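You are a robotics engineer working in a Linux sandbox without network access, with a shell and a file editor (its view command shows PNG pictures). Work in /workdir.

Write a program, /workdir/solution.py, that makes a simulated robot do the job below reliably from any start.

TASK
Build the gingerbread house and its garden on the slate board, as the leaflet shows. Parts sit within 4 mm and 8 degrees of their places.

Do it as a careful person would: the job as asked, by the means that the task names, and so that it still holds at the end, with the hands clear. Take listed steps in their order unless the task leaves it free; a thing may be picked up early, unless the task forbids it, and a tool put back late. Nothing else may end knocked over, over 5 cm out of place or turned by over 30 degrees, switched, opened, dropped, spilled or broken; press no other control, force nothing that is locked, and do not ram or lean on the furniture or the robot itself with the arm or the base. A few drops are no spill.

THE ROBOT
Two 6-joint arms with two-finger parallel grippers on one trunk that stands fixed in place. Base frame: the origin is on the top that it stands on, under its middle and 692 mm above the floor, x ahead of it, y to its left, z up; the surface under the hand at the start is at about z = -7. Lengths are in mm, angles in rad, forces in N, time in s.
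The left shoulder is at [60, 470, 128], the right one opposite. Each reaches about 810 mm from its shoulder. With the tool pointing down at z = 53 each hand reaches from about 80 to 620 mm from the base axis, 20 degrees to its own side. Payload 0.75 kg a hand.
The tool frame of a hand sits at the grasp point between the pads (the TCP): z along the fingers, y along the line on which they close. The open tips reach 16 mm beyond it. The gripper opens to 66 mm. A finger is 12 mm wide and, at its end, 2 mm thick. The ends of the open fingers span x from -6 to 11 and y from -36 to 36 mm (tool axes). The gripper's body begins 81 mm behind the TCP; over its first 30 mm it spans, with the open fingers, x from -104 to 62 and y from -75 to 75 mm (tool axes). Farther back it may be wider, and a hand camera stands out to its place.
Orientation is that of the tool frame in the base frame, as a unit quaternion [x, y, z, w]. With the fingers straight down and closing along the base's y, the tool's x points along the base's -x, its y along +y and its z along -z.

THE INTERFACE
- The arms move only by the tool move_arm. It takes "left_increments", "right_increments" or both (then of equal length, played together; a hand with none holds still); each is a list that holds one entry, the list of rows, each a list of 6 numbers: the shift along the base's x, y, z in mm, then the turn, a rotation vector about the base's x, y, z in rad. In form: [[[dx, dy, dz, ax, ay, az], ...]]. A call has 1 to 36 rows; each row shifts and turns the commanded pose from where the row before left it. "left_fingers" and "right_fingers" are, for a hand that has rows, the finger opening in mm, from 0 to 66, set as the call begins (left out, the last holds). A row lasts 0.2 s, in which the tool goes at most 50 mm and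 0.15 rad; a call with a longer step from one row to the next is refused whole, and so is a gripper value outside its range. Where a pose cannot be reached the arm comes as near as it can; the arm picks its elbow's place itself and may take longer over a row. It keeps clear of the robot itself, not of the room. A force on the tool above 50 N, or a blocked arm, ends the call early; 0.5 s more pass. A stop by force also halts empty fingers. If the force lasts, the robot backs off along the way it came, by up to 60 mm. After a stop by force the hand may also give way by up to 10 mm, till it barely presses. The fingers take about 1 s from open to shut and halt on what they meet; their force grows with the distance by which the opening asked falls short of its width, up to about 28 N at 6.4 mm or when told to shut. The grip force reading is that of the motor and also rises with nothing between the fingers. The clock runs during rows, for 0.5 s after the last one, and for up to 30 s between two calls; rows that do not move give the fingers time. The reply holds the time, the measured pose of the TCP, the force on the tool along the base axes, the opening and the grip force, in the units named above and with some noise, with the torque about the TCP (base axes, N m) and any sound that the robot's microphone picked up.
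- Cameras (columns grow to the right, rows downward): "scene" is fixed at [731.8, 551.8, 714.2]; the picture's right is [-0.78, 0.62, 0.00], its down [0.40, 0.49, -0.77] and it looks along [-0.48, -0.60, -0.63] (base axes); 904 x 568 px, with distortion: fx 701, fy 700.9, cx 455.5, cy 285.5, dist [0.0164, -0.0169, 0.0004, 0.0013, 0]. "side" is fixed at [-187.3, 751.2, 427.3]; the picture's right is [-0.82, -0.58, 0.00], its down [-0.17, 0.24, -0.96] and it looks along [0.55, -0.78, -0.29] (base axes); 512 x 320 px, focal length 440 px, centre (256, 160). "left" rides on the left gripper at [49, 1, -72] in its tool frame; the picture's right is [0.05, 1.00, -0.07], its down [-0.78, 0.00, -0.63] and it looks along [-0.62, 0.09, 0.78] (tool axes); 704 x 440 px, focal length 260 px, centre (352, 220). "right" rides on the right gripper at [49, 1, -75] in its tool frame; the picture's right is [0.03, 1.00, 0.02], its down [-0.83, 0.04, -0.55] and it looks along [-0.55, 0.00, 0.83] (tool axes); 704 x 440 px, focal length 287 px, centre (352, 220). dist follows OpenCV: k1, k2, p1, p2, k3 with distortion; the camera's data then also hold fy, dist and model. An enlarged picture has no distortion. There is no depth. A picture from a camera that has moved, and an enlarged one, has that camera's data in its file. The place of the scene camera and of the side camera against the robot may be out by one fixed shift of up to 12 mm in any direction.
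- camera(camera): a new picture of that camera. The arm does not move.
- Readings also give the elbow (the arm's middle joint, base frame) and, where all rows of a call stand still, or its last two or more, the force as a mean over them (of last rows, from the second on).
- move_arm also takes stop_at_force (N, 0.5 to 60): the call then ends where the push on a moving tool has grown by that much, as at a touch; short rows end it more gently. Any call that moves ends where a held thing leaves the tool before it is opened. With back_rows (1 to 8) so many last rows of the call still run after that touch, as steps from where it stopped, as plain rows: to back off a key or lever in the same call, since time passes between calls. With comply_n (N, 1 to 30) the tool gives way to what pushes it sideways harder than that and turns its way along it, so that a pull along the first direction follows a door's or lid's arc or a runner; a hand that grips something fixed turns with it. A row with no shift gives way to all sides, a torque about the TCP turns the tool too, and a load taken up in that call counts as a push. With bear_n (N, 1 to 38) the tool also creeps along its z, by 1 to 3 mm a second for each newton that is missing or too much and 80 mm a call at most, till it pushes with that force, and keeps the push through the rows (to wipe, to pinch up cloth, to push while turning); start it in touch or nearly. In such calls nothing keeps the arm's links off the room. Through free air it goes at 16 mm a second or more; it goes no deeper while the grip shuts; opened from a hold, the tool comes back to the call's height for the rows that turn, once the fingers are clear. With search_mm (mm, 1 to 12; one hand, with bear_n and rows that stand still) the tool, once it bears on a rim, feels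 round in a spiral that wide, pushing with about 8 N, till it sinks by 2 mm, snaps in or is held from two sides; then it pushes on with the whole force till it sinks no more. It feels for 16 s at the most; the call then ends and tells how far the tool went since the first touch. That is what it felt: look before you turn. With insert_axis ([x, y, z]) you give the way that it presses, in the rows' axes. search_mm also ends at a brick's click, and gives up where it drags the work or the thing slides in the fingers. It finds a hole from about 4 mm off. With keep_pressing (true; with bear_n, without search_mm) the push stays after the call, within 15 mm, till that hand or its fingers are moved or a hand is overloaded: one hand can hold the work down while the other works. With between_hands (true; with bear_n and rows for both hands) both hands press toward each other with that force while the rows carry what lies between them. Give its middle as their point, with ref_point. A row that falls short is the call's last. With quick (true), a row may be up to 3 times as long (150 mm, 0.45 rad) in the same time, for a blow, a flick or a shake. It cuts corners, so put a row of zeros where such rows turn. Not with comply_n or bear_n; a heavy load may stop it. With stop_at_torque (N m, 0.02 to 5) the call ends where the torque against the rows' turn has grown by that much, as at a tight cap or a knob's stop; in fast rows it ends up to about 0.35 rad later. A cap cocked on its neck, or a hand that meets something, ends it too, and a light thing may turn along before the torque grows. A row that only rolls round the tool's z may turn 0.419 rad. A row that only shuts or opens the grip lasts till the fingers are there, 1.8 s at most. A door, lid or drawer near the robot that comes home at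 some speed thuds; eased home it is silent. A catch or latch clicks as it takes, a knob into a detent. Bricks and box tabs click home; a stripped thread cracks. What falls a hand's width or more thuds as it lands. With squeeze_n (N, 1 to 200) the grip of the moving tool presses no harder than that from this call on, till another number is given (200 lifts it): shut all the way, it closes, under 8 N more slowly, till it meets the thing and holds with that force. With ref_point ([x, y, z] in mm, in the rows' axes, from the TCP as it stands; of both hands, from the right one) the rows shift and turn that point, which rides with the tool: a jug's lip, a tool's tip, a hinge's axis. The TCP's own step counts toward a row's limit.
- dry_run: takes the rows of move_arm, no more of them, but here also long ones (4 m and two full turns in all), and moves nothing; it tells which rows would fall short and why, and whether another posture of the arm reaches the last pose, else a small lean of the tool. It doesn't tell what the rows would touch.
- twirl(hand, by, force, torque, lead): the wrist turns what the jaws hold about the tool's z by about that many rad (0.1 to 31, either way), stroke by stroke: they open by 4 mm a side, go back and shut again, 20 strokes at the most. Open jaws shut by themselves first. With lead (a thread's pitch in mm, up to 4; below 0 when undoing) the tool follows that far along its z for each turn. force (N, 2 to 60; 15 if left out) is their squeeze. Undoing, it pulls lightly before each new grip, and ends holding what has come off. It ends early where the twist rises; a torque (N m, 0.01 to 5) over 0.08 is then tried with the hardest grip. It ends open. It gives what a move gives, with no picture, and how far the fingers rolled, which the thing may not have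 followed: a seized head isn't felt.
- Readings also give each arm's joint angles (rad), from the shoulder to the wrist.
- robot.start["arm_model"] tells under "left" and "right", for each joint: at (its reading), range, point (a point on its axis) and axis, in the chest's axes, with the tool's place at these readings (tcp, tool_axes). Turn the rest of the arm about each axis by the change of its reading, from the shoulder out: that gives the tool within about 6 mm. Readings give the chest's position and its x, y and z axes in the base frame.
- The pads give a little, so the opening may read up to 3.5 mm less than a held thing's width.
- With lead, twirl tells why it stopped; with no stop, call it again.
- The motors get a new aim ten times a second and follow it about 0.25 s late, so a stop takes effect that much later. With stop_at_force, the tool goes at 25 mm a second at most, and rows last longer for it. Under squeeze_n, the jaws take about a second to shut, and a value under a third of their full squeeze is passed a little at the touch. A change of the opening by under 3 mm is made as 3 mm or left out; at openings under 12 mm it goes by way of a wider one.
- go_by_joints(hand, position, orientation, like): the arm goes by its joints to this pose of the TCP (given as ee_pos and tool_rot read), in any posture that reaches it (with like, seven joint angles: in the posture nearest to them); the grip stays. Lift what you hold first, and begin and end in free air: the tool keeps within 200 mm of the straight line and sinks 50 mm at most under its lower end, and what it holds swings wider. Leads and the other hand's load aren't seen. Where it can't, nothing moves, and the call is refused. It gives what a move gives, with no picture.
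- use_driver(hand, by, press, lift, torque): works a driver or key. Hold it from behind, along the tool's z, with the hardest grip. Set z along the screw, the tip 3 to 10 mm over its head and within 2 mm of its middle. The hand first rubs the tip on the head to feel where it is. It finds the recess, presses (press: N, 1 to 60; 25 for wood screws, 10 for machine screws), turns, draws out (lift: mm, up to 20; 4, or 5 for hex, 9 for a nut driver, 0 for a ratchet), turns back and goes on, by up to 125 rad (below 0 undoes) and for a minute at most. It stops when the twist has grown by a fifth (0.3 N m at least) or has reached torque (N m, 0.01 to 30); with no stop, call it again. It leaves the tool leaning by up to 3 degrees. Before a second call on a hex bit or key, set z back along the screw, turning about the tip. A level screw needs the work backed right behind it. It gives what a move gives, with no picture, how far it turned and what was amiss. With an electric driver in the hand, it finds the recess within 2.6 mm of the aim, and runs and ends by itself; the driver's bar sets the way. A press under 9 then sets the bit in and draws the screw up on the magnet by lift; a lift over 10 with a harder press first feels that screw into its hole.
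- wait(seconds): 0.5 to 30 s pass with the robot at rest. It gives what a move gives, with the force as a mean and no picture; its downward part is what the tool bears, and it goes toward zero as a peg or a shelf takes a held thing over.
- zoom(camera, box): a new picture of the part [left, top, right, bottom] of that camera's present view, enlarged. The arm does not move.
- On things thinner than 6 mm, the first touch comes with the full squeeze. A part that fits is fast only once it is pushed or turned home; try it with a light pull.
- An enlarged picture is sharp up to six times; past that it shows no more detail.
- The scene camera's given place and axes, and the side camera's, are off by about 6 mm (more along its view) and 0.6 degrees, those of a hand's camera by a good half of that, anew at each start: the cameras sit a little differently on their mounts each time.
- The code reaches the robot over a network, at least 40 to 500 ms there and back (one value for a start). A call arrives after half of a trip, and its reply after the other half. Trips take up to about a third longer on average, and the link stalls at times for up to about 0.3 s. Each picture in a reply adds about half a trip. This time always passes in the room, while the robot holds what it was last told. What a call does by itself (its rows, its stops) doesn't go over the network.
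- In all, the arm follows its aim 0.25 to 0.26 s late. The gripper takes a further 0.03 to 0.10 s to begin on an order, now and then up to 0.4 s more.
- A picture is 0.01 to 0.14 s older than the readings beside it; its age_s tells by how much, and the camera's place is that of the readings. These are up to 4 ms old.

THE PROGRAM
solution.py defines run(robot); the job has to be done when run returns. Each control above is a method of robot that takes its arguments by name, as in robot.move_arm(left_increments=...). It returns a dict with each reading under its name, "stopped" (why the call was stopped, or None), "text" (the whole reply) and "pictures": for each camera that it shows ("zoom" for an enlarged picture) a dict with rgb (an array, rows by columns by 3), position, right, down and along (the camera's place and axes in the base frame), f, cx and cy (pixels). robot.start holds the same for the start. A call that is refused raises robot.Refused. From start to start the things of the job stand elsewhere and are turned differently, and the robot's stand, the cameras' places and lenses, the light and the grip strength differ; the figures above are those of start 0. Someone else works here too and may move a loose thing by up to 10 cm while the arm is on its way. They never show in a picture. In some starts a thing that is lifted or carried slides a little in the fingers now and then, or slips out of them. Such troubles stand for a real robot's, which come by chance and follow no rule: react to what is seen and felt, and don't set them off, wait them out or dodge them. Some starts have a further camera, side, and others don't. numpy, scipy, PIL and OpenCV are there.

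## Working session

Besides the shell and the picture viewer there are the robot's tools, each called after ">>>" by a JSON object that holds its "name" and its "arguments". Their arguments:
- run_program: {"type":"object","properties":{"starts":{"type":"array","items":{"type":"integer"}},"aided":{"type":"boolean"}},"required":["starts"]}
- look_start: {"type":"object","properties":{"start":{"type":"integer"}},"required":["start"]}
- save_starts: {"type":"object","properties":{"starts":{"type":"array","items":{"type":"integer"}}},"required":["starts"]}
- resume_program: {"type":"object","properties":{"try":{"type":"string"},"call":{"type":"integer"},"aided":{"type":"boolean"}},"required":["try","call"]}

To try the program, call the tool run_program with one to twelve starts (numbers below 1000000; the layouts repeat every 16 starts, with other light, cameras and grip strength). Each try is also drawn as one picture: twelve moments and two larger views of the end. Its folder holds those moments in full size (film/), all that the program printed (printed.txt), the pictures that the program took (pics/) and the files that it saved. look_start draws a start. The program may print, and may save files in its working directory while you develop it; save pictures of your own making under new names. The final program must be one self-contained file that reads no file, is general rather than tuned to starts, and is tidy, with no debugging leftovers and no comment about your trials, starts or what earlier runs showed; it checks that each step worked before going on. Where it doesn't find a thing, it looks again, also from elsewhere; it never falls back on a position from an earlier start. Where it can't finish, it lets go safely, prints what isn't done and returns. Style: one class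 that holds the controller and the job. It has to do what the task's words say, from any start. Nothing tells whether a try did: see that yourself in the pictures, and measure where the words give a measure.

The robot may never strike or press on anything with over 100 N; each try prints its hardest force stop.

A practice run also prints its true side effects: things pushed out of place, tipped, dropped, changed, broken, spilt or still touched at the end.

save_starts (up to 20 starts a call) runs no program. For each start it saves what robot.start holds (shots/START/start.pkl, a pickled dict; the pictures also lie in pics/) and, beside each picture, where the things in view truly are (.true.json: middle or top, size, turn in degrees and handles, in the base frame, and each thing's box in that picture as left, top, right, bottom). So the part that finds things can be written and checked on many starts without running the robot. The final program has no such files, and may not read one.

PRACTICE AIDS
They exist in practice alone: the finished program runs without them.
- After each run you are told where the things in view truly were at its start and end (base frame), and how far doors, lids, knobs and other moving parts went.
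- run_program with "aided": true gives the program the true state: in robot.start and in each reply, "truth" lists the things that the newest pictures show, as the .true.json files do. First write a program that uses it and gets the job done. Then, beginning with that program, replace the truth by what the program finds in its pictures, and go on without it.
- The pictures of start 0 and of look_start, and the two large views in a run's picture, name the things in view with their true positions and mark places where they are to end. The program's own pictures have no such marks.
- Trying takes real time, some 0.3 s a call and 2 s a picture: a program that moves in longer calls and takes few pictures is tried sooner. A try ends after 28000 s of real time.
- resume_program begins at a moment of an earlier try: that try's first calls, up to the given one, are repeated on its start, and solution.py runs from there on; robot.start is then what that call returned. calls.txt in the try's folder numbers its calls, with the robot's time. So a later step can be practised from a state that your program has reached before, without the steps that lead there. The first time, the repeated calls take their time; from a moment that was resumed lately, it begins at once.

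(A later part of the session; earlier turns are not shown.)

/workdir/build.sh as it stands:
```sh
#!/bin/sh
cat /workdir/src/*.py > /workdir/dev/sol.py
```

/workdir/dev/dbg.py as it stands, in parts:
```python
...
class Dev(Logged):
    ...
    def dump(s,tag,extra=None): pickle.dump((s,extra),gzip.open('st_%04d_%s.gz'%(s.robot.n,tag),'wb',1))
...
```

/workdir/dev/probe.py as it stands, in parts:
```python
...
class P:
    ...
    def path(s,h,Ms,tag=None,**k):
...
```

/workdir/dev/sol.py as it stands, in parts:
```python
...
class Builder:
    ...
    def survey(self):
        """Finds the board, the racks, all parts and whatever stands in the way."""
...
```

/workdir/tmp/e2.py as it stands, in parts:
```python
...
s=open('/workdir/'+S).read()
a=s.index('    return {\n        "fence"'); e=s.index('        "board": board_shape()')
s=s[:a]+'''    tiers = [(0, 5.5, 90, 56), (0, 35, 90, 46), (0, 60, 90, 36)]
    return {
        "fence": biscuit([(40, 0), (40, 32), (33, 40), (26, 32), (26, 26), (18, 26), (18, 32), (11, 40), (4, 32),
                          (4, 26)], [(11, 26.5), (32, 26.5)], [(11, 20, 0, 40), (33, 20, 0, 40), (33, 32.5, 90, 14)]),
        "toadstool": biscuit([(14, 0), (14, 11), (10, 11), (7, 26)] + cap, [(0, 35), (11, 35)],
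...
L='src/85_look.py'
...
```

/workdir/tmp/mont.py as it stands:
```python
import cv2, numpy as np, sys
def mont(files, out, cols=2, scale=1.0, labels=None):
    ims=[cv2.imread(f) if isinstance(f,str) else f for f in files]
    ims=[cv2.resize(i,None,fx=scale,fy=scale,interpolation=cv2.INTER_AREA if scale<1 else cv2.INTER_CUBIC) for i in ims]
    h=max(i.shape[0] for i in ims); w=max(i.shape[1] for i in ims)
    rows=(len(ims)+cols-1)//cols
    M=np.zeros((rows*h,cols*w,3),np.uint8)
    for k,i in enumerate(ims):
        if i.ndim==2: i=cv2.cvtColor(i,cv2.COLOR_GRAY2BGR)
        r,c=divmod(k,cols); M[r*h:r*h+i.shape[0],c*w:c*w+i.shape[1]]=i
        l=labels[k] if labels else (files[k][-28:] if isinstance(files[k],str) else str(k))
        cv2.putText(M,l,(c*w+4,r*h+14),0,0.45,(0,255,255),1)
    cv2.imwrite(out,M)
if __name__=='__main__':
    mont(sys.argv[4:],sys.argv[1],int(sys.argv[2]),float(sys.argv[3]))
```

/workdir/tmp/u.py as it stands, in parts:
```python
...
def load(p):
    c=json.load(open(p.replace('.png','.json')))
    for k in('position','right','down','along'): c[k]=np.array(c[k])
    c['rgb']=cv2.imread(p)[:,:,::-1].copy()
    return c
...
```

View /workdir/tmp/m.png

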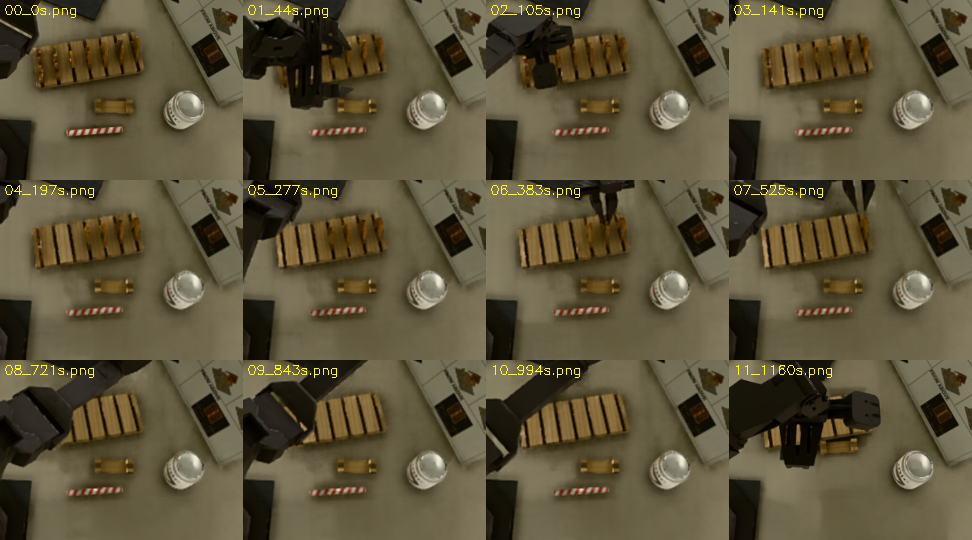

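```bash
cd /workdir && sed -n '640,722p' runs/049_start206/calls.txt | tr '\n' ';'; echo; ls runs/049_start206/pics/*.png | tail -62 | xargs -n1 basename | tr '\n' ' '; python3 tmp/mont.py tmp/m.png 6 0.33 $(ls runs/049_start206/pics/*.png | tail -54 | head -36)
```

```text
640 963.1 s move_arm;641 964.9 s move_arm;642 965.2 s zoom;643 967.2 s move_arm;644 971.2 s move_arm;645 971.6 s zoom;646 973.2 s move_arm;647 974.9 s move_arm;648 976.1 s move_arm;649 978.3 s move_arm;650 979.4 s move_arm;651 980.5 s move_arm;652 982.5 s move_arm;653 994.4 s move_arm;654 999.5 s move_arm;655 999.9 s zoom;656 1000.5 s zoom;657 1001.2 s zoom;658 1001.8 s zoom;659 1003.6 s move_arm;660 1004.9 s move_arm;661 1006.0 s move_arm;662 1006.5 s zoom;663 1007.1 s zoom;664 1007.8 s zoom;665 1008.4 s zoom;666 1010.0 s move_arm;667 1011.1 s move_arm;668 1012.2 s move_arm;669 1012.6 s zoom;670 1013.3 s zoom;671 1013.9 s zoom;672 1014.5 s zoom;673 1016.2 s move_arm;674 1017.6 s move_arm;675 1019.5 s move_arm;676 1020.0 s zoom;677 1020.6 s zoom;678 1021.2 s zoom;679 1021.9 s zoom;680 1027.0 s move_arm;681 1027.4 s zoom;682 1029.0 s move_arm;683 1036.0 s move_arm;684 1041.5 s move_arm;685 1042.0 s zoom;686 1043.5 s move_arm;687 1045.1 s move_arm;688 1046.2 s move_arm;689 1047.3 s move_arm;690 1048.5 s move_arm;691 1049.9 s move_arm;692 1051.1 s move_arm;693 1054.0 s move_arm;694 1055.1 s move_arm;695 1056.2 s move_arm;696 1058.2 s move_arm;697 1062.9 s move_arm;698 1068.1 s move_arm;699 1070.7 s move_arm;700 1072.5 s move_arm;701 1072.9 s zoom;702 1074.9 s move_arm;703 1080.5 s move_arm;704 1080.9 s zoom;705 1082.5 s move_arm;706 1084.0 s move_arm;707 1085.2 s move_arm;708 1086.3 s move_arm;709 1087.4 s move_arm;710 1089.2 s move_arm;711 1090.3 s move_arm;712 1091.6 s move_arm;713 1092.9 s move_arm;714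 1094.9 s move_arm;715 1103.1 s move_arm;716 1105.1 s move_arm;717 1109.4 s move_arm;718 1111.1 s move_arm;719 1111.5 s zoom;720 1112.2 s zoom;721 1112.8 s zoom;722 1113.4 s zoom;
666_zoom.png 667_zoom.png 668_zoom.png 669_zoom.png 673_zoom.png 674_zoom.png 675_zoom.png 676_zoom.png 680_zoom.png 681_zoom.png 682_zoom.png 683_zoom.png 687_zoom.png 688_zoom.png 689_zoom.png 690_zoom.png 693_zoom.png 696_zoom.png 707_zoom.png 708_zoom.png 709_zoom.png 710_zoom.png 714_zoom.png 715_zoom.png 716_zoom.png 717_zoom.png 721_zoom.png 722_zoom.png 723_zoom.png 724_zoom.png 728_zoom.png 729_zoom.png 730_zoom.png 731_zoom.png 733_zoom.png 737_zoom.png 754_zoom.png 757_zoom.png 773_zoom.png 774_zoom.png 775_zoom.png 776_zoom.png 780_zoom.png 781_zoom.png 782_zoom.png 783_zoom.png 787_zoom.png 788_zoom.png 789_zoom.png 790_zoom.png 794_zoom.png 795_zoom.png 796_zoom.png 797_zoom.png 800_zoom.png 801_zoom.png 802_zoom.png 803_zoom.png 805_zoom.png 806_zoom.png 807_zoom.png 808_zoom.png 
```

View /workdir/tmp/m.png

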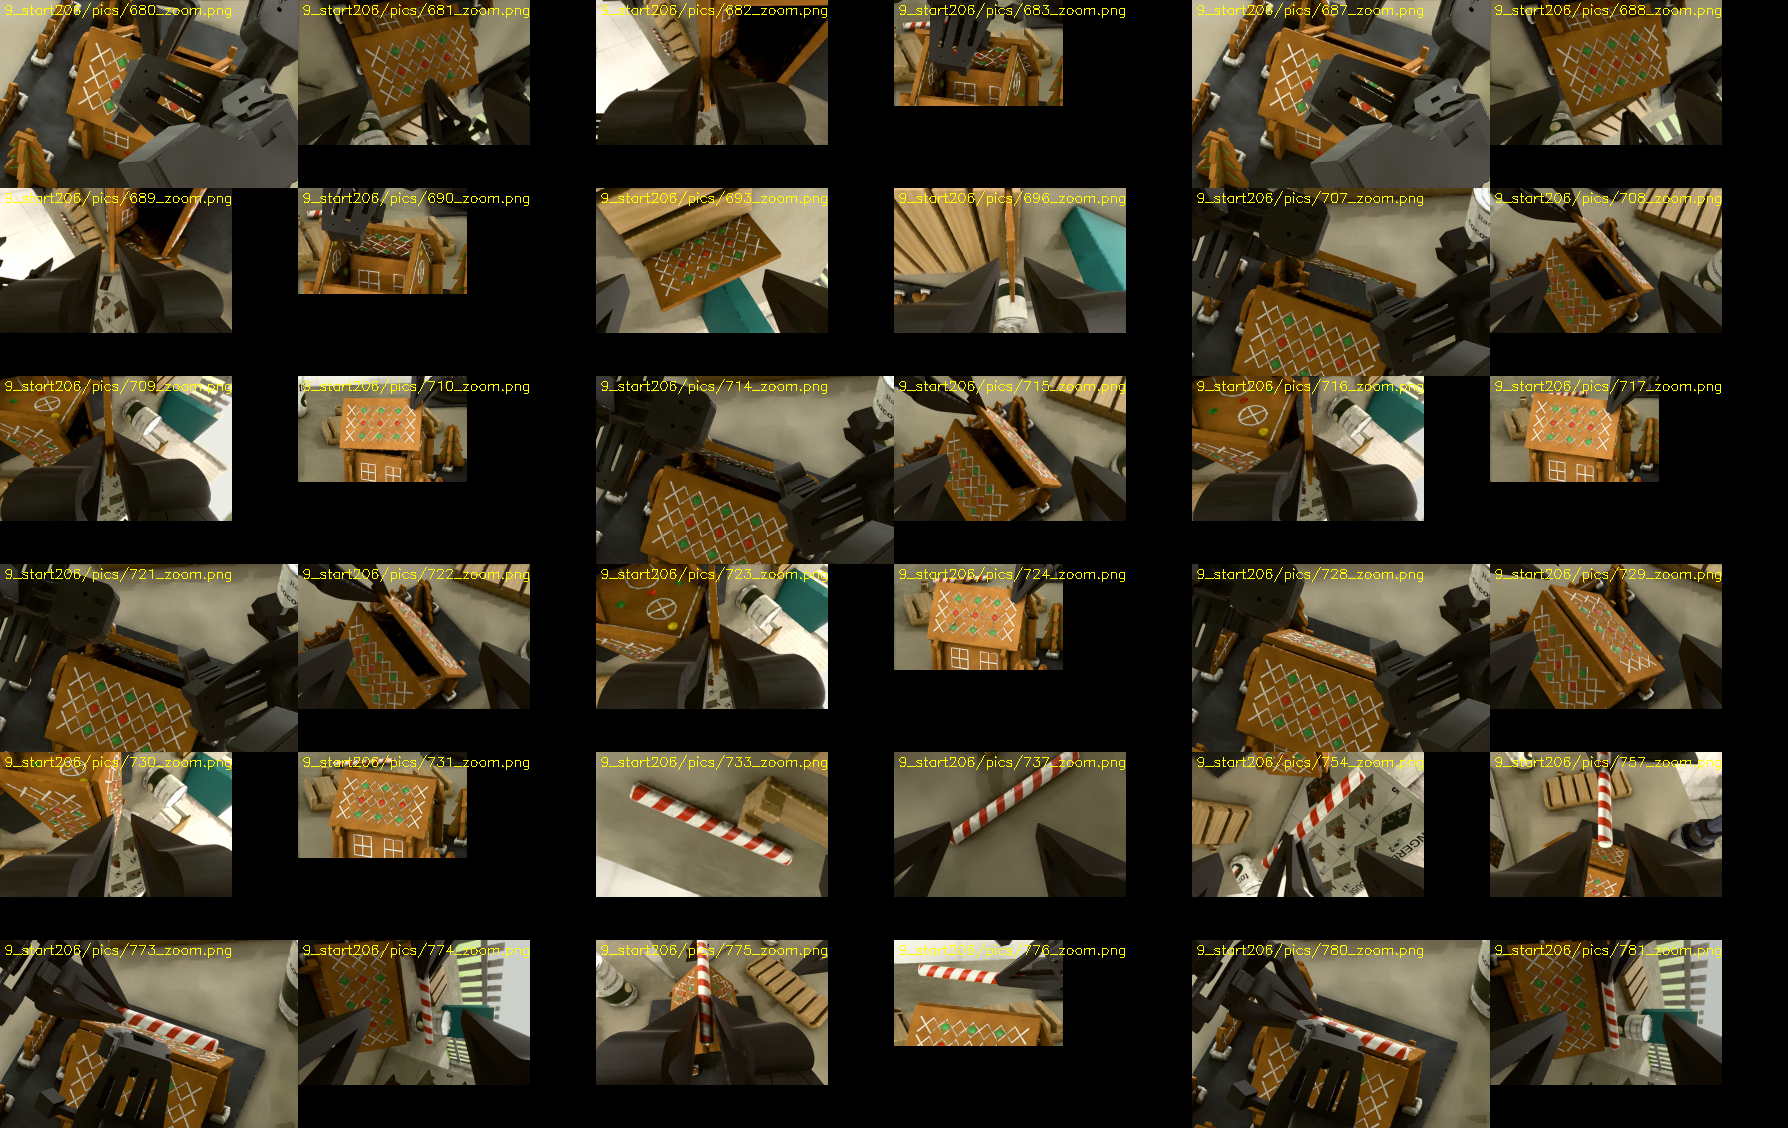

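```bash
cd /workdir && python3 - <<'EOF'
import sys; sys.path.insert(0,'tmp')
from mont import mont
import cv2,json,numpy as np
ims=[];L=[]
for n in (733,737,754,757,788,795):
    i=cv2.imread(f'runs/049_start206/pics/{n}_zoom.png'); d=json.load(open(f'runs/049_start206/pics/{n}_zoom.json'))
    R=np.array([d['right'],d['down'],d['along']])
    print(n,d['position'],d['along'])
    for name,p in (('rest end',(354,-274,4)),('candy',(319,-379,-2)),('rack',(297,-209,7))):
        l=R@(np.array(p)-d['position'])
        if l[2]>10:
            u=(int(l[0]/l[2]*d['f']+d['cx']),int(l[1]/l[2]*d['f']+d['cy']))
            cv2.circle(i,u,5,(255,0,0),-1); cv2.putText(i,name,u,0,0.6,(255,0,0),2)
    ims.append(i);L.append(str(n))
mont(ims[:4],'tmp/m.png',2,1.0,L)
ims=[];L=[]
import glob
for f in sorted(glob.glob('runs/049_start209/film/*.png')):
    ims.append(cv2.imread(f)); L.append(f.split('/')[-1])
mont(ims,'tmp/a.png',3,0.9,L)
EOF
```

```text
733 [245.1, -148.7, 128.2] [0.3446, -0.9104, -0.229]
737 [308.9, -404.1, 139.7] [-0.115, -0.0579, -0.9917]
754 [78.1, 87.2, 348.2] [0.8482, -0.4782, -0.2278]
757 [249.9, 130.9, 347.9] [-0.1045, -0.3342, -0.9367]
788 [216.1, -68.7, 281.8] [0.5896, 0.6119, -0.5272]
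795 [216.1, -68.7, 281.8] [0.5896, 0.6119, -0.5272]
```

View /workdir/tmp/m.png

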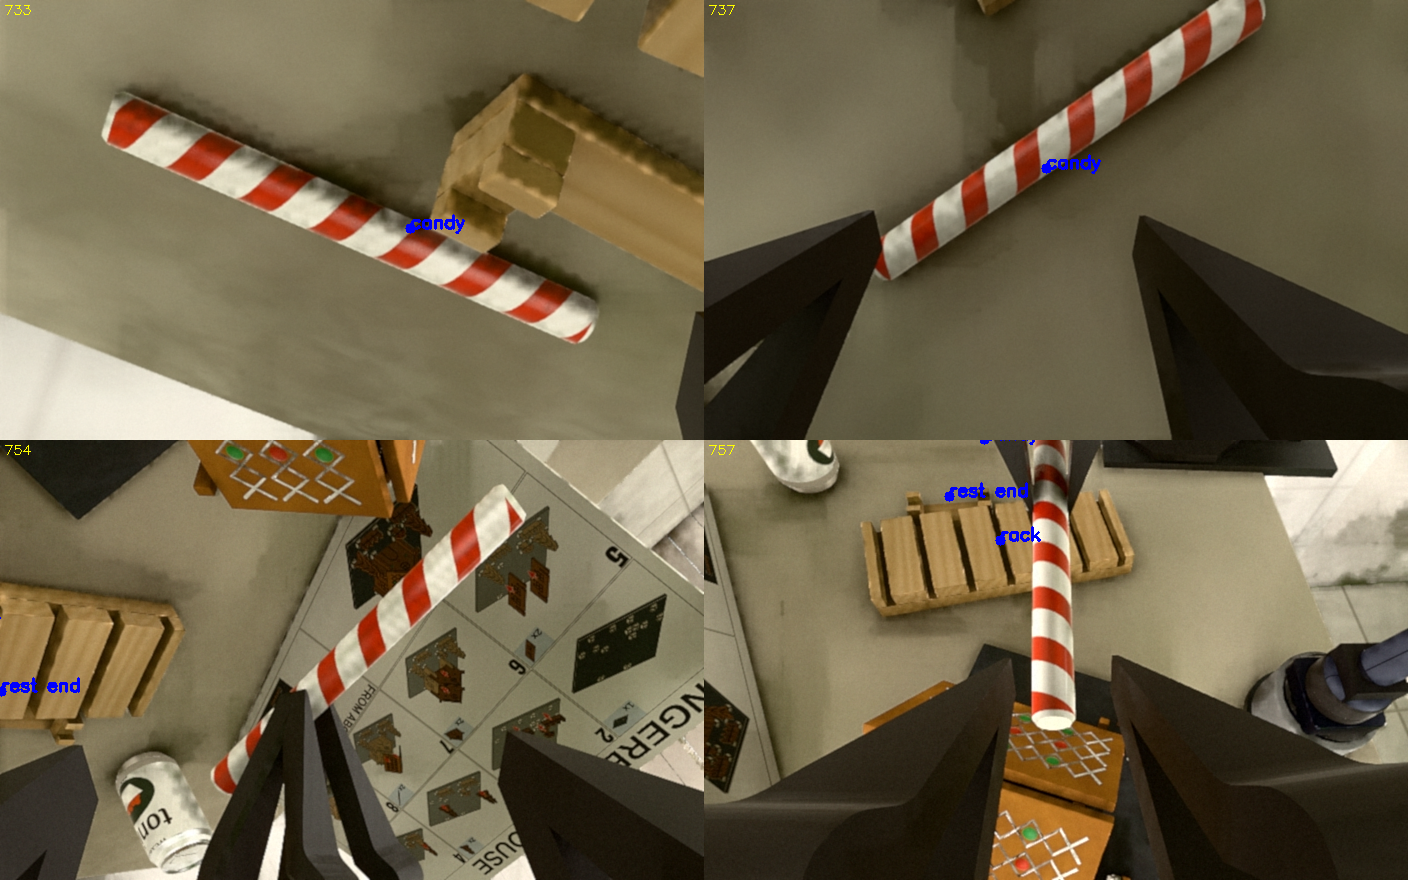

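View /workdir/tmp/a.png

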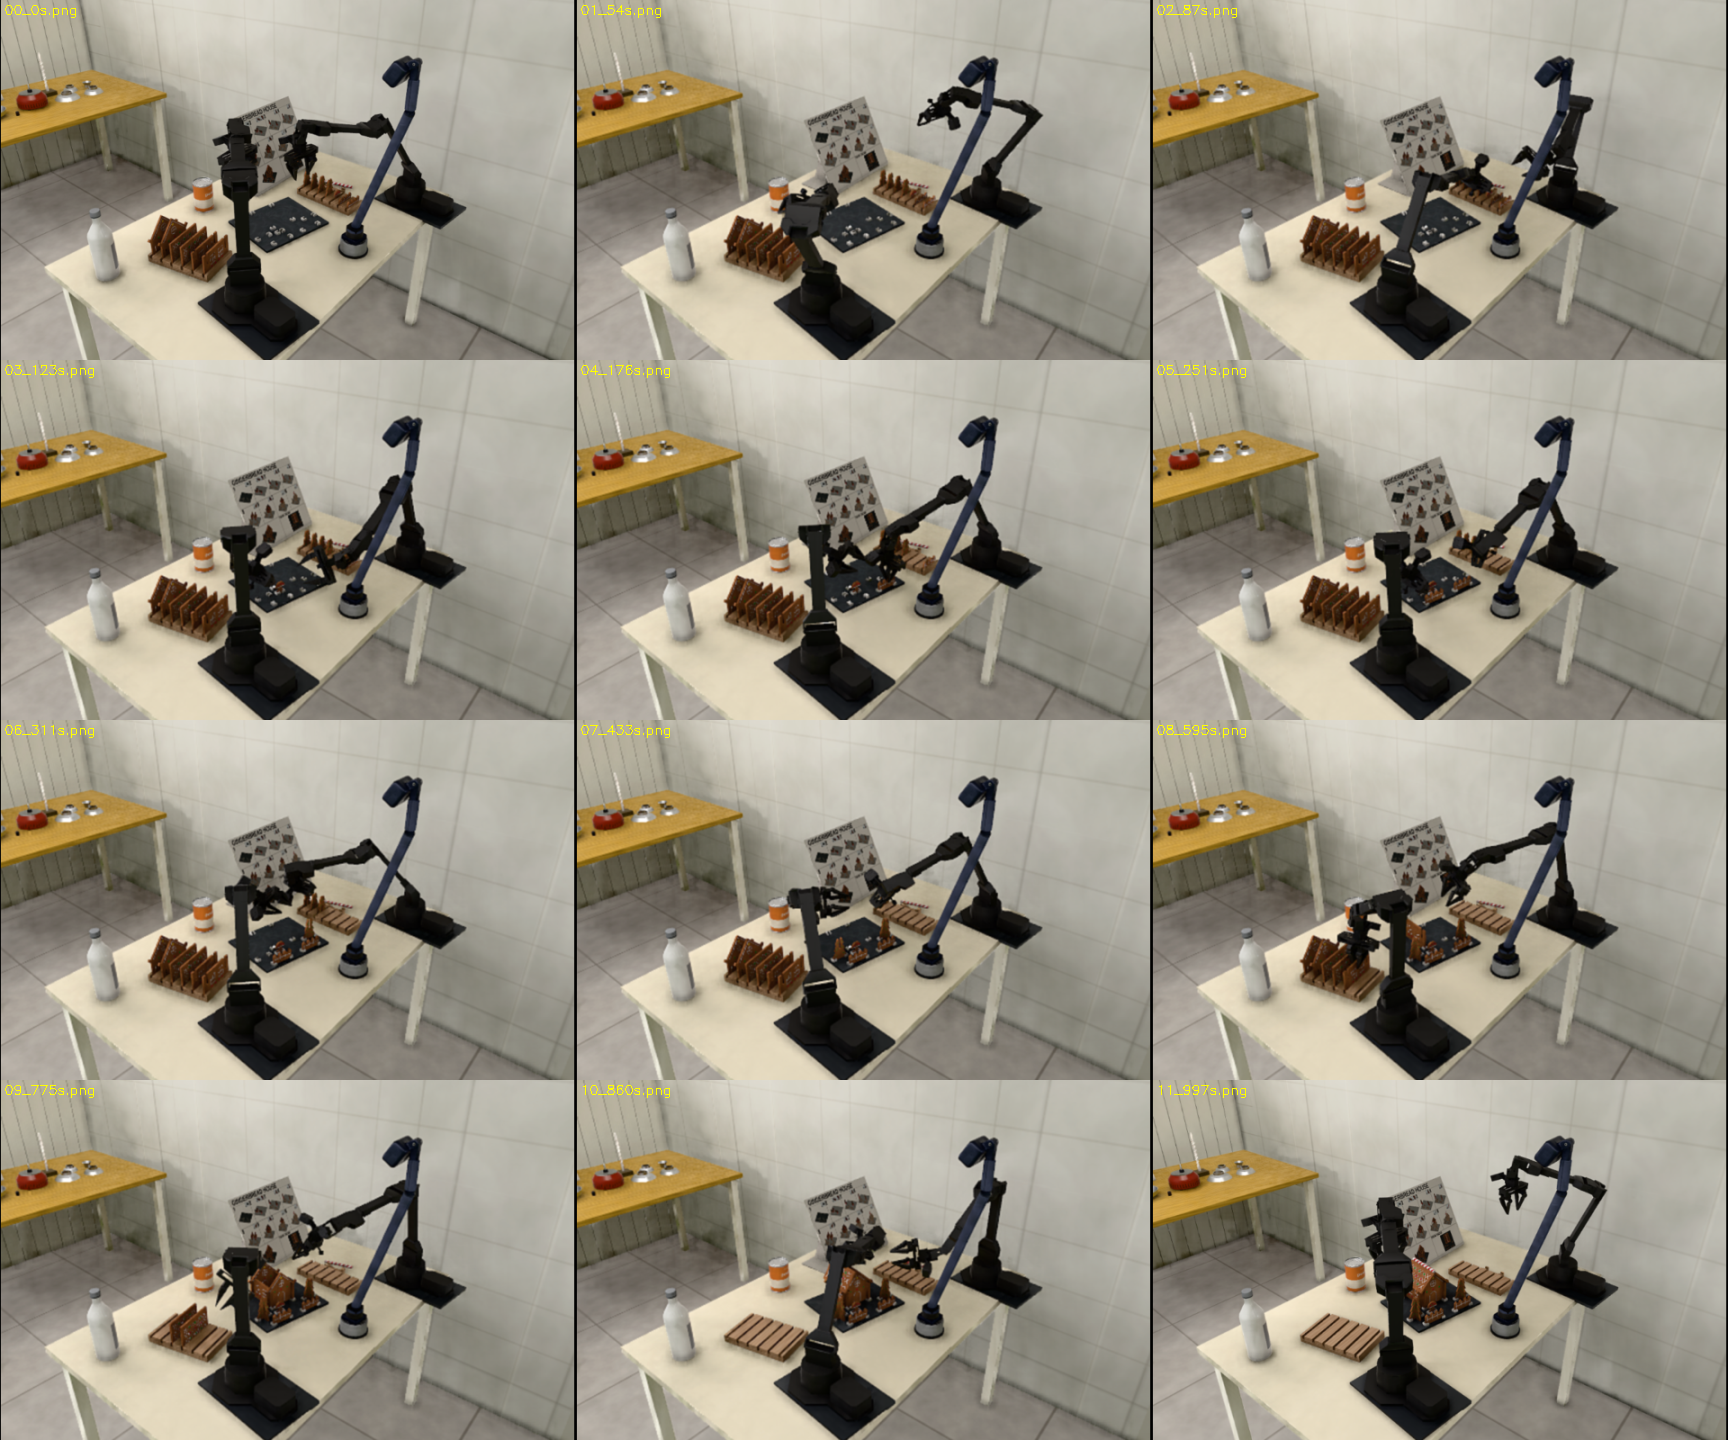

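```bash
cd /workdir; cat dev/dbg.py; ls dev; cat dev/planoff.py | head -40
```

```text
"""logging wrapper for practice runs"""
import os,sys,time,pickle,traceback,copy,gzip; sys.path[:0]=['/workdir/dev','/workdir/tmp']
from off import *
def gs(b,g):
    p=carry(g,PAD)/b.scale; return '%d,%d/%d%s'%(round(p[0]),round(p[2]),round(np.degrees(np.arctan2(-g[0,2],-g[2,2]))),'' if g[1,1]>0 else 'f')
def sd(v): return np.r_[v[:3],np.degrees(v[3:])]
def ix(x,xs): return next((i for i,y in enumerate(xs) if y is x),None)
def rix(s): return next(i for i,r in enumerate(s.rooms) if r is s.room or np.array_equal(r,s.room))
def allthings(b): return b.parts+b.racks+[b.board,b.leaflet,b.rest,b.trial]
def enc(b,x):
    if isinstance(x,Record):
        for tag,xs in (('arm',b.arms),('thing',allthings(b)),('place',b.places)):
            if ix(x,xs) is not None: return ('@',tag,ix(x,xs))
        return ('@','rec',{k:enc(b,v) for k,v in vars(x).items()})
    return list(x) if isinstance(x,dict) else x
def dec(b,x):
    if isinstance(x,tuple) and len(x)==3 and isinstance(x[0],str) and x[0]=='@':
        return Record(**{k:dec(b,v) for k,v in x[2].items()}) if x[1]=='rec' else dict(arm=b.arms,thing=allthings(b),place=b.places)[x[1]][x[2]]
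    return x
class Spy:
    def __init__(s,r): s.r=r; s.start=r.start; s.Refused=r.Refused; s.n=0; s.last=r.start; s.truth=[]
    def __getattr__(s,k):
        def f(**a):
            s.n+=1; out=getattr(s.r,k)(**a)
            if 't' in out: s.last=out
            if k=='zoom': s.truth+=[t for t in out.get('truth',[]) if t not in s.truth]
            return out
        return f
def event(name):
    def f(s,*a,**k):
        top=s.depth==0; s.depth+=1
        if top: e=dict(n=s.robot.n,name=name,args=[enc(s,x) for x in a if not isinstance(x,list) or name=='look'],kw={j:enc(s,x) for j,x in k.items()},arms=[(m.q,m.gap) for m in s.arms]); s.shots={}; s.robot.truth=[]
        try: return getattr(Builder,name)(s,*a,**k)
        finally:
            s.depth-=1
            if top:
                if name=='look': e.update(shots=s.shots,truth=s.robot.truth,poses={ix(t,allthings(s)):s.model(t) for t in s.things})
                pickle.dump(e,s.ev); s.ev.flush()
    return f
class Logged(Builder):
    depth=1; shots={}
    for k in('look','note_held','note_placed','loosen','forget','remove','put','find_board','find_rack','find_again','read_rack','find_candy','find_leaflet','find_camera','fuse_each'): vars()[k]=event(k)
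class Dev(Logged):
    def __init__(s,robot):
        s.f=open('log.txt','w'); s.ev=open('events.pkl','wb'); s.moves=[]; s.t0=time.time(); super().__init__(Spy(robot)); s.depth=0
    def say(s,*a): print('%4d %5.0f %4.0f'%(s.robot.n,s.robot.last['t'],time.process_time()),*a,file=s.f,flush=True)
    def __getstate__(s):
        d={k:v for k,v in s.__dict__.items() if k not in('f','ev','robot','moves','quiet')}
        if s.rooms:
            if getattr(s,'saved',None) is not s.rooms: s.saved=s.rooms; s.roomfile=os.path.abspath('rooms%d.npy'%s.robot.n); np.save(s.roomfile,s.rooms)
            d.update(saved=None,rooms=s.roomfile,room=rix(s))
        return d
    def dump(s,tag,extra=None): pickle.dump((s,extra),gzip.open('st_%04d_%s.gz'%(s.robot.n,tag),'wb',1))
    def rows_for(s,arm,way):
        arm.dbg=dict(q0=arm.q,goal=way[-1],effort0=arm.effort,lead=arm.lead.copy()); return super().rows_for(arm,way)
    def play(s,moves,*t,**o):
        try: super().play(moves,*t,**o)
        except RuntimeError: s.say('HALT',s.robot.last['text'][:300].split('\nt:')[0]); raise
        finally:
            who=sys._getframe(1).f_code.co_name
            if s.robot.last.get('sound'): s.say('SOUND',s.robot.last['sound'])
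            for a in s.arms:
                now=(a.held,a.gap,s.robot.last.get(a.name+'_grip_force',0)); was=getattr(a,'was',now); a.was=now
                if a.held and was[0] is a.held and (abs(was[1]-now[1])>.35 or abs(was[2]-now[2])>2.5): s.say('GRIP',a.held.kind,who,was[1:],now[1:],'z %.0f'%(s.pose(a.held)[2,3]-s.table))
            for a,rows in moves:
                s.moves.append(dict(getattr(a,'dbg',{}),n=s.robot.n,who=who,arm=a.name,q=a.q,cmd=solve_joints(inverse(a.shoulder)@a.command),effort=a.effort,touch=t,rows=len(rows),F=s.robot.last[a.name+'_ft_force'],held=a.held and a.held.kind,opts=o))
                if who!='steer': s.say(' ',who,a.name,len(rows),'gap',a.gap,*(['q',np.array2string(a.q,precision=2)] if len(rows)>1 else []))
    def steer(s,arm,tool,*a,**k):
        d=step_between(s.tool(arm),tool); r=super().steer(arm,tool,*a,**k)
        s.say('   ',sys._getframe(1).f_code.co_name,arm.name[0],d[:3],'left',sd(r),'P %.1f'%s.pressure(arm)); return r
    def snap(s,*a,**k):
        p=super().snap(*a,**k)
        if p: p.n=s.shots[a[0]]=s.robot.n
        return p
    def fuse(s,pics,things):
        before={id(t):s.middle(t) for t in things}; tr=super().fuse(pics,things)
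        if s.quiet is not None: s.quiet.append((pics,things))
        elif sys._getframe(1).f_code.co_name!='fuse_each': s.report(pics,things,before)
        return tr
    def report(s,pics,things,before):
        s.say('    fuse',' '.join(p.camera.name[:2]+'%d'%(100*getattr(p,'matched',0)) for p in pics),'|',' '.join('%s%s:%d/%.2f/%.1f'%(t.kind[:2],'*' if t.arm else '',t.shown,t.matched,length(s.middle(t)-before[id(t)])) for t in sorted(things,key=lambda t:not t.arm) if t.shown))
        for p in pics: cv2.imwrite('v%04d%s.jpg'%(p.n,p.camera.name[0]),draw(s,p,things,k=1056/p.size[0]),[1,80])
    def read_rack(s,rack,parts,pics):
        r=super().read_rack(rack,parts,pics); s.say('read_rack',rack.kind,int(r),[p.kind[:2] for p in sorted(parts,key=lambda p:p.seat[1,3])]); return r
    def carry_out(s,p):
        G=s.grips(p.part.shape).poses
        if os.path.exists('/workdir/dev/SMOKE') and len(s.open_places())<14: raise KeyError('smoke ok')
        s.say('PLAN',p.part.kind,'->',p.place.kind[:5],'%.1f'%p.cost,'room',rix(s),*[a.name[0]+gs(s,G[g])+'E%.0f'%np.degrees(np.arccos(abs(G[g][1,2])))*int(abs(G[g][1,1])<.5) +'S%.0f'%np.degrees(sl)*int(sl!=0) for a,g,sl in p.chain],'end %.0f %.0f'%(p.end[2,3],np.degrees(np.arccos(p.end[2,2])))); s.dump('plan')
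        super().carry_out(p)
        s.say('DONE',p.part.kind,sd(step_between(np.eye(4),inverse(s.site(p.place))@s.pose(p.part))),'misfit %.2f'%s.misfit(p.part,s.site(p.place)))
    def overview(s):
        P=super().overview(); s.dump('overview',[(p.camera.name,p.n,[(q,g) for _,q,g in p.stands]) for p in P]); return P
    def inspect(s,p,pl):
        s.say('INSPECT',p.kind,pl.kind,s.knows(p) and '%.2f'%s.misfit(p,s.site(pl))); r=super().inspect(p,pl); s.say('INSPECTED',r,p.place and sd(step_between(np.eye(4),inverse(s.site(p.place))@s.pose(p))),p.astray); return r
    def find_fallen(s,p,P,*xy):
        p.spot=xy
        s.dump('fallen',(ix(p,s.parts),[(x.camera.name,x.n,[(q,g) for _,q,g in x.stands]) for x in P])); r=super().find_fallen(p,P,*xy); s.say('FALLEN',p.kind,r,s.middle(p)-s.table*Z,'tilt %.0f'%np.degrees(np.arccos(s.pose(p)[2,2]))); return r
    def find_leaflet(s,P):
        import sol
        f=sol.leaflet_shape
        def g(lean,size): s.leaflet.fit=np.array([0,0,0,0,lean,size*s.scale]); return f(lean,size)
        sol.leaflet_shape=g
        try: super().find_leaflet(P)
        finally: sol.leaflet_shape=f
    def survey(s):
        super().survey(); s.say('SURVEY leaflet',s.knows(s.leaflet) and s.leaflet.fit[4:]*(57.3,100),'rest',s.knows(s.rest),'candy',s.knows(s.candy) and s.middle(s.candy),{k:c.sound for k,c in s.cameras.items() if not c.arm})
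    def look(s,*a):
        seats=[(t,t.seat,s.pose(t)) for t in s.things]; s.quiet=[]; P=super().look(*a); pics,things=s.quiet[-1]; s.quiet=None
        for t,seat,pose in seats:
            if t.seat is not seat: s.say('JUMP',t.kind,'*'*bool(t.arm),sd(step_between(np.eye(4),inverse(pose@shift(t.pivot))@s.pose(t)@shift(t.pivot))))
        for p in pics: p.pose=s.lens_pose(p.camera,p.q)
        s.report(pics,things,{id(t):carry(pose,t.shape.middle*s.scale) for t,_,pose in seats}); return P
    quiet=None
def run(robot,cls=Dev,most=9):
    import sol
    b=cls(robot); count=[0]
    def told(text):
        b.say('TOLD',text); print(b.robot.n,text.replace('Trouble: ','')[:60])
        if text.startswith('Trouble'):
            b.dump('trouble'); count[0]+=1
            if count[0]>=most: raise KeyError('too many troubles')
    sol.print=told
    try: b.build(); b.finish()
    except Exception as e: b.say(traceback.format_exc()); print(repr(e)[:100])
    finally:
        pickle.dump(b.moves,open('moves.pkl','wb')); b.dump('end'); print('real %.0f cpu %.0f open %d'%(time.time()-b.t0,time.process_time(),len(b.open_places())))
def load(f):
    b,x=pickle.load(gzip.open(f)); b.__class__=Builder; b.extra=x
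    if isinstance(b.rooms,str): b.rooms=list(np.load(b.rooms)); b.room=b.rooms[b.room]
    return b
def state(run,n):
    return load([x for x in sorted(glob.glob(f'/workdir/runs/{run}/st_*.gz')) if int(x.split('st_')[-1][:4])<=n][-1])
def moves(run): return pickle.load(open(f'/workdir/runs/{run}/moves.pkl','rb'))
def events(run):
    f=open(f'/workdir/runs/{run}/events.pkl','rb')
    try:
        while 1: yield pickle.load(f)
    except EOFError: pass
def zoomfiles(run):
    z=[int(l.split()[0]) for l in open(f'/workdir/runs/{run}/calls.txt') if l.split()[-1]=='zoom']
    return dict(zip(z,sorted(glob.glob(f'/workdir/runs/{run}/pics/*zoom.png'),key=lambda f:int(os.path.basename(f).split('_')[0]))))
def resurvey(run,n=0):
    """state right after an overview (the first at or after call n), ready for b.survey()"""
    f=[x for x in sorted(glob.glob(f'/workdir/runs/{run}/st_*overview.gz')) if int(x.split('st_')[-1][:4])>=n][0]
    b=load(f); Zf=zoomfiles(run); P=[]
    for name,k,st in b.extra:
        for a,(a.q,a.gap) in zip(b.arms,st): pass
        P.append(b.develop(b.cameras[name],u.load(Zf[k])))
    more=iter([j for j in Zf if j>k]); b.snap=lambda name,*a: b.develop(b.cameras[name],u.load(Zf[next(more)]))
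    b.overview=lambda:list(P); b.study_rack=lambda r:None; return b,P
def runs(args): return [os.path.basename(r) for a in args for r in sorted(glob.glob(f'/workdir/runs/{a}*'))]
def fresh(b):
    """gives a loaded state the shapes of the present source"""
    new=kit_shapes()
    for t in allthings(b):
        if t is not b.leaflet: t.shape=new[t.kind]
        t.missed=getattr(t,"missed",False)
    if len(b.rooms)==3: b.rooms.insert(2,np.minimum(b.rooms[1]+20,b.rooms[2]))
    b.shapes=new; b.reviewed=getattr(b,"reviewed",False); return b
def resumed(robot):
    """the state that was dumped at the call from which this run is resumed"""
    t=robot.start['t']; q=np.abs(np.delete(robot.start['left_joint angles'],2))
    for r in sorted(glob.glob('/workdir/runs/0*/log.txt'))[::-1]:
        for n in {int(l.split()[0]) for l in open(r) if l[:4].strip().isdigit() and ('PLAN' in l or 'TOLD' in l) and abs(float(l.split()[1])-t)<15}:
            b=state(r.split('/')[-2],n)
            if np.abs(np.abs(b.arms[0].q)-q).max()<.004:
                fresh(b); b.__class__=Dev; b.robot=Spy(robot); b.f=open('log.txt','w'); b.ev=open('events.pkl','wb'); b.moves=[]; b.t0=time.time(); b.depth=0
                b.say('RESUMED',r,n); return b
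__pycache__
dbg.py
fake.py
fallen.py
kin.py
off.py
planoff.py
probe.py
probe_again.py
probe_drop.py
probe_fric.py
probe_geo.py
probe_guard.py
probe_pole.py
probe_recover.py
probe_slip.py
probe_survey.py
replay.py
sol.py
sol_016.py
sol_023.py
sol_030.py
sol_047.py
sol_048.py
solution_dev.py
solution_resume.py
src_033
src_045
src_048
src_before_edge
surv.py
vis0.py
from off import *
def gs(b,g):
    p=carry(g,PAD)/b.scale; return '%d,%d/%d%s'%(round(p[0]),round(p[2]),round(np.degrees(np.arctan2(-g[0,2],-g[2,2]))),'' if g[1,1]>0 else 'f')
def job2(n):
    b,poses=pickle.load(open(f'/workdir/tmp/st{n}.pkl','rb')); t0=time.time(); out=[]
    b.shapes=kit_shapes()
    for t in b.parts: t.shape=b.shapes[t.kind]
    while not all(p.part for p in b.places):
        p=b.next_plan()
        out.append('%s:%s %.1f'%(p.part.kind[:2],''.join(a.name[0] for a,g in p.chain),p.cost)+(' ['+' '.join(gs(b,g) for a,g in p.chain)+']' if V else ''))
        for (a,g),(c,h) in zip(p.chain,p.chain[1:]):
            b.put(p.part,b.tool(a)@inverse(g),IN_HAND,arm=a)
            try: b.meeting(a,h)
            except RuntimeError: out[-1]+='NOMEET'
        b.put(p.part,b.site(p.place),IN_PLACE,on=b.board); p.place.part=p.part
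    print(n,'%.0fs'%(time.time()-t0),' | '.join(out),flush=True)
if __name__=='__main__':
    import multiprocessing as mp
    V=len(sys.argv)>1
    mp.Pool(2).map(job2,[int(a) for a in sys.argv[1:]] or range(96,112),1)
```

```bash
cd /workdir && grep -h "PLAN candy" runs/047*/log.txt; grep -h "SURVEY" runs/047*/log.txt | cut -c1-140; cat > dev/probe_only_survey.py <<'EOF'
import sys; sys.path.insert(0,'/workdir/dev')
import dbg
def run(robot):
    b=dbg.Dev(robot); T={}
    snap=dbg.Dev.snap
    def f(s,*a,**k):
        p=snap(s,*a,**k)
        for t in s.robot.truth:
            if not t['name'].startswith('ginger'): T[t['name']]=t
        return p
    dbg.Dev.snap=f
    b.survey(); b.dump('surveyed',T)
EOF
cp dev/probe_only_survey.py solution.py
```

```text
 655   688   92 PLAN candy stick -> candy 4.2 room 0 r0,10/10 end 6 0
 741   803   94 PLAN candy stick -> candy 3.7 room 0 r0,10/0 end 6 0
 714   776   93 PLAN candy stick -> candy 3.9 room 0 l0,10/20 end 6 0
 675   904   85 PLAN candy stick -> candy 3.4 room 0 r0,10/0 end 6 0
 660   703   84 PLAN candy stick -> candy 3.6 room 0 r0,10/0 end 6 0
 762   859  110 PLAN candy stick -> candy 4.3 room 1 r-50,10/0f end 6 0
 723   807   90 PLAN candy stick -> candy 4.0 room 0 r0,9/0 end 6 0
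 417   522   64 PLAN candy stick -> table 1.9 room 0 r0,10/10 end 7 0
 742   913   88 PLAN candy stick -> candy 3.9 room 0 r0,9/-10 end 6 0
 702   740  110 PLAN candy stick -> candy 7.0 room 0 r0,9/0 l-50,10/-60f end 6 0
 713   757  110 PLAN candy stick -> candy 5.0 room 0 r50,10/40 end 6 0
  40    71   28 SURVEY leaflet [28.9 98.9] rest True candy [ 307.6 -309.    -3.9] {'scene': np.True_, 'side': np.True_}
  40    71   29 SURVEY leaflet [ 25.3 112. ] rest True candy [ 148.  -286.2    1.9] {'scene': np.True_, 'side': np.True_}
  38    64   28 SURVEY leaflet [ 27.2 123. ] rest True candy [158.4 -82.2  -2.1] {'scene': np.True_, 'side': np.True_}
  40    81   27 SURVEY leaflet [26.8 97.2] rest True candy [ 292.7 -382.8    2.1] {'scene': np.True_, 'side': np.True_}
  42    74   30 SURVEY leaflet [ 32.5 105. ] rest True candy [ 288.3 -450.2   -1.8] {'scene': np.True_, 'side': np.True_}
  42    76   29 SURVEY leaflet [29.2 91.7] rest True candy [ 395.6 -458.8    4.8] {'scene': np.True_, 'side': np.True_}
 432   491   85 SURVEY leaflet [30.6 86.4] rest True candy [ 393.4 -460.2    5.6] {'scene': np.True_, 'side': np.True_}
  40    70   28 SURVEY leaflet [33.5 97.3] rest True candy [ 199.9 -305.5    0.5] {'scene': np.True_, 'side': np.True_}
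  40    71   27 SURVEY leaflet [ 29.6 105.8] rest True candy [217.9 -88.5   5.4] {'scene': np.True_, 'side': np.True_}
  42    72   29 SURVEY leaflet [ 32.7 104.9] rest True candy [ 321.3 -378.3   -2.5] {'scene': np.True_, 'side': np.True_}
  40    68   29 SURVEY leaflet [ 25.3 102.6] rest True candy [ 248.  -455.8   -3.2] {'scene': np.True_, 'side': np.True_}
 425   467   87 SURVEY leaflet [ 34.6 100.2] rest True candy [ 247.1 -455.7   -2.6] {'scene': np.True_, 'side': np.True_}
```

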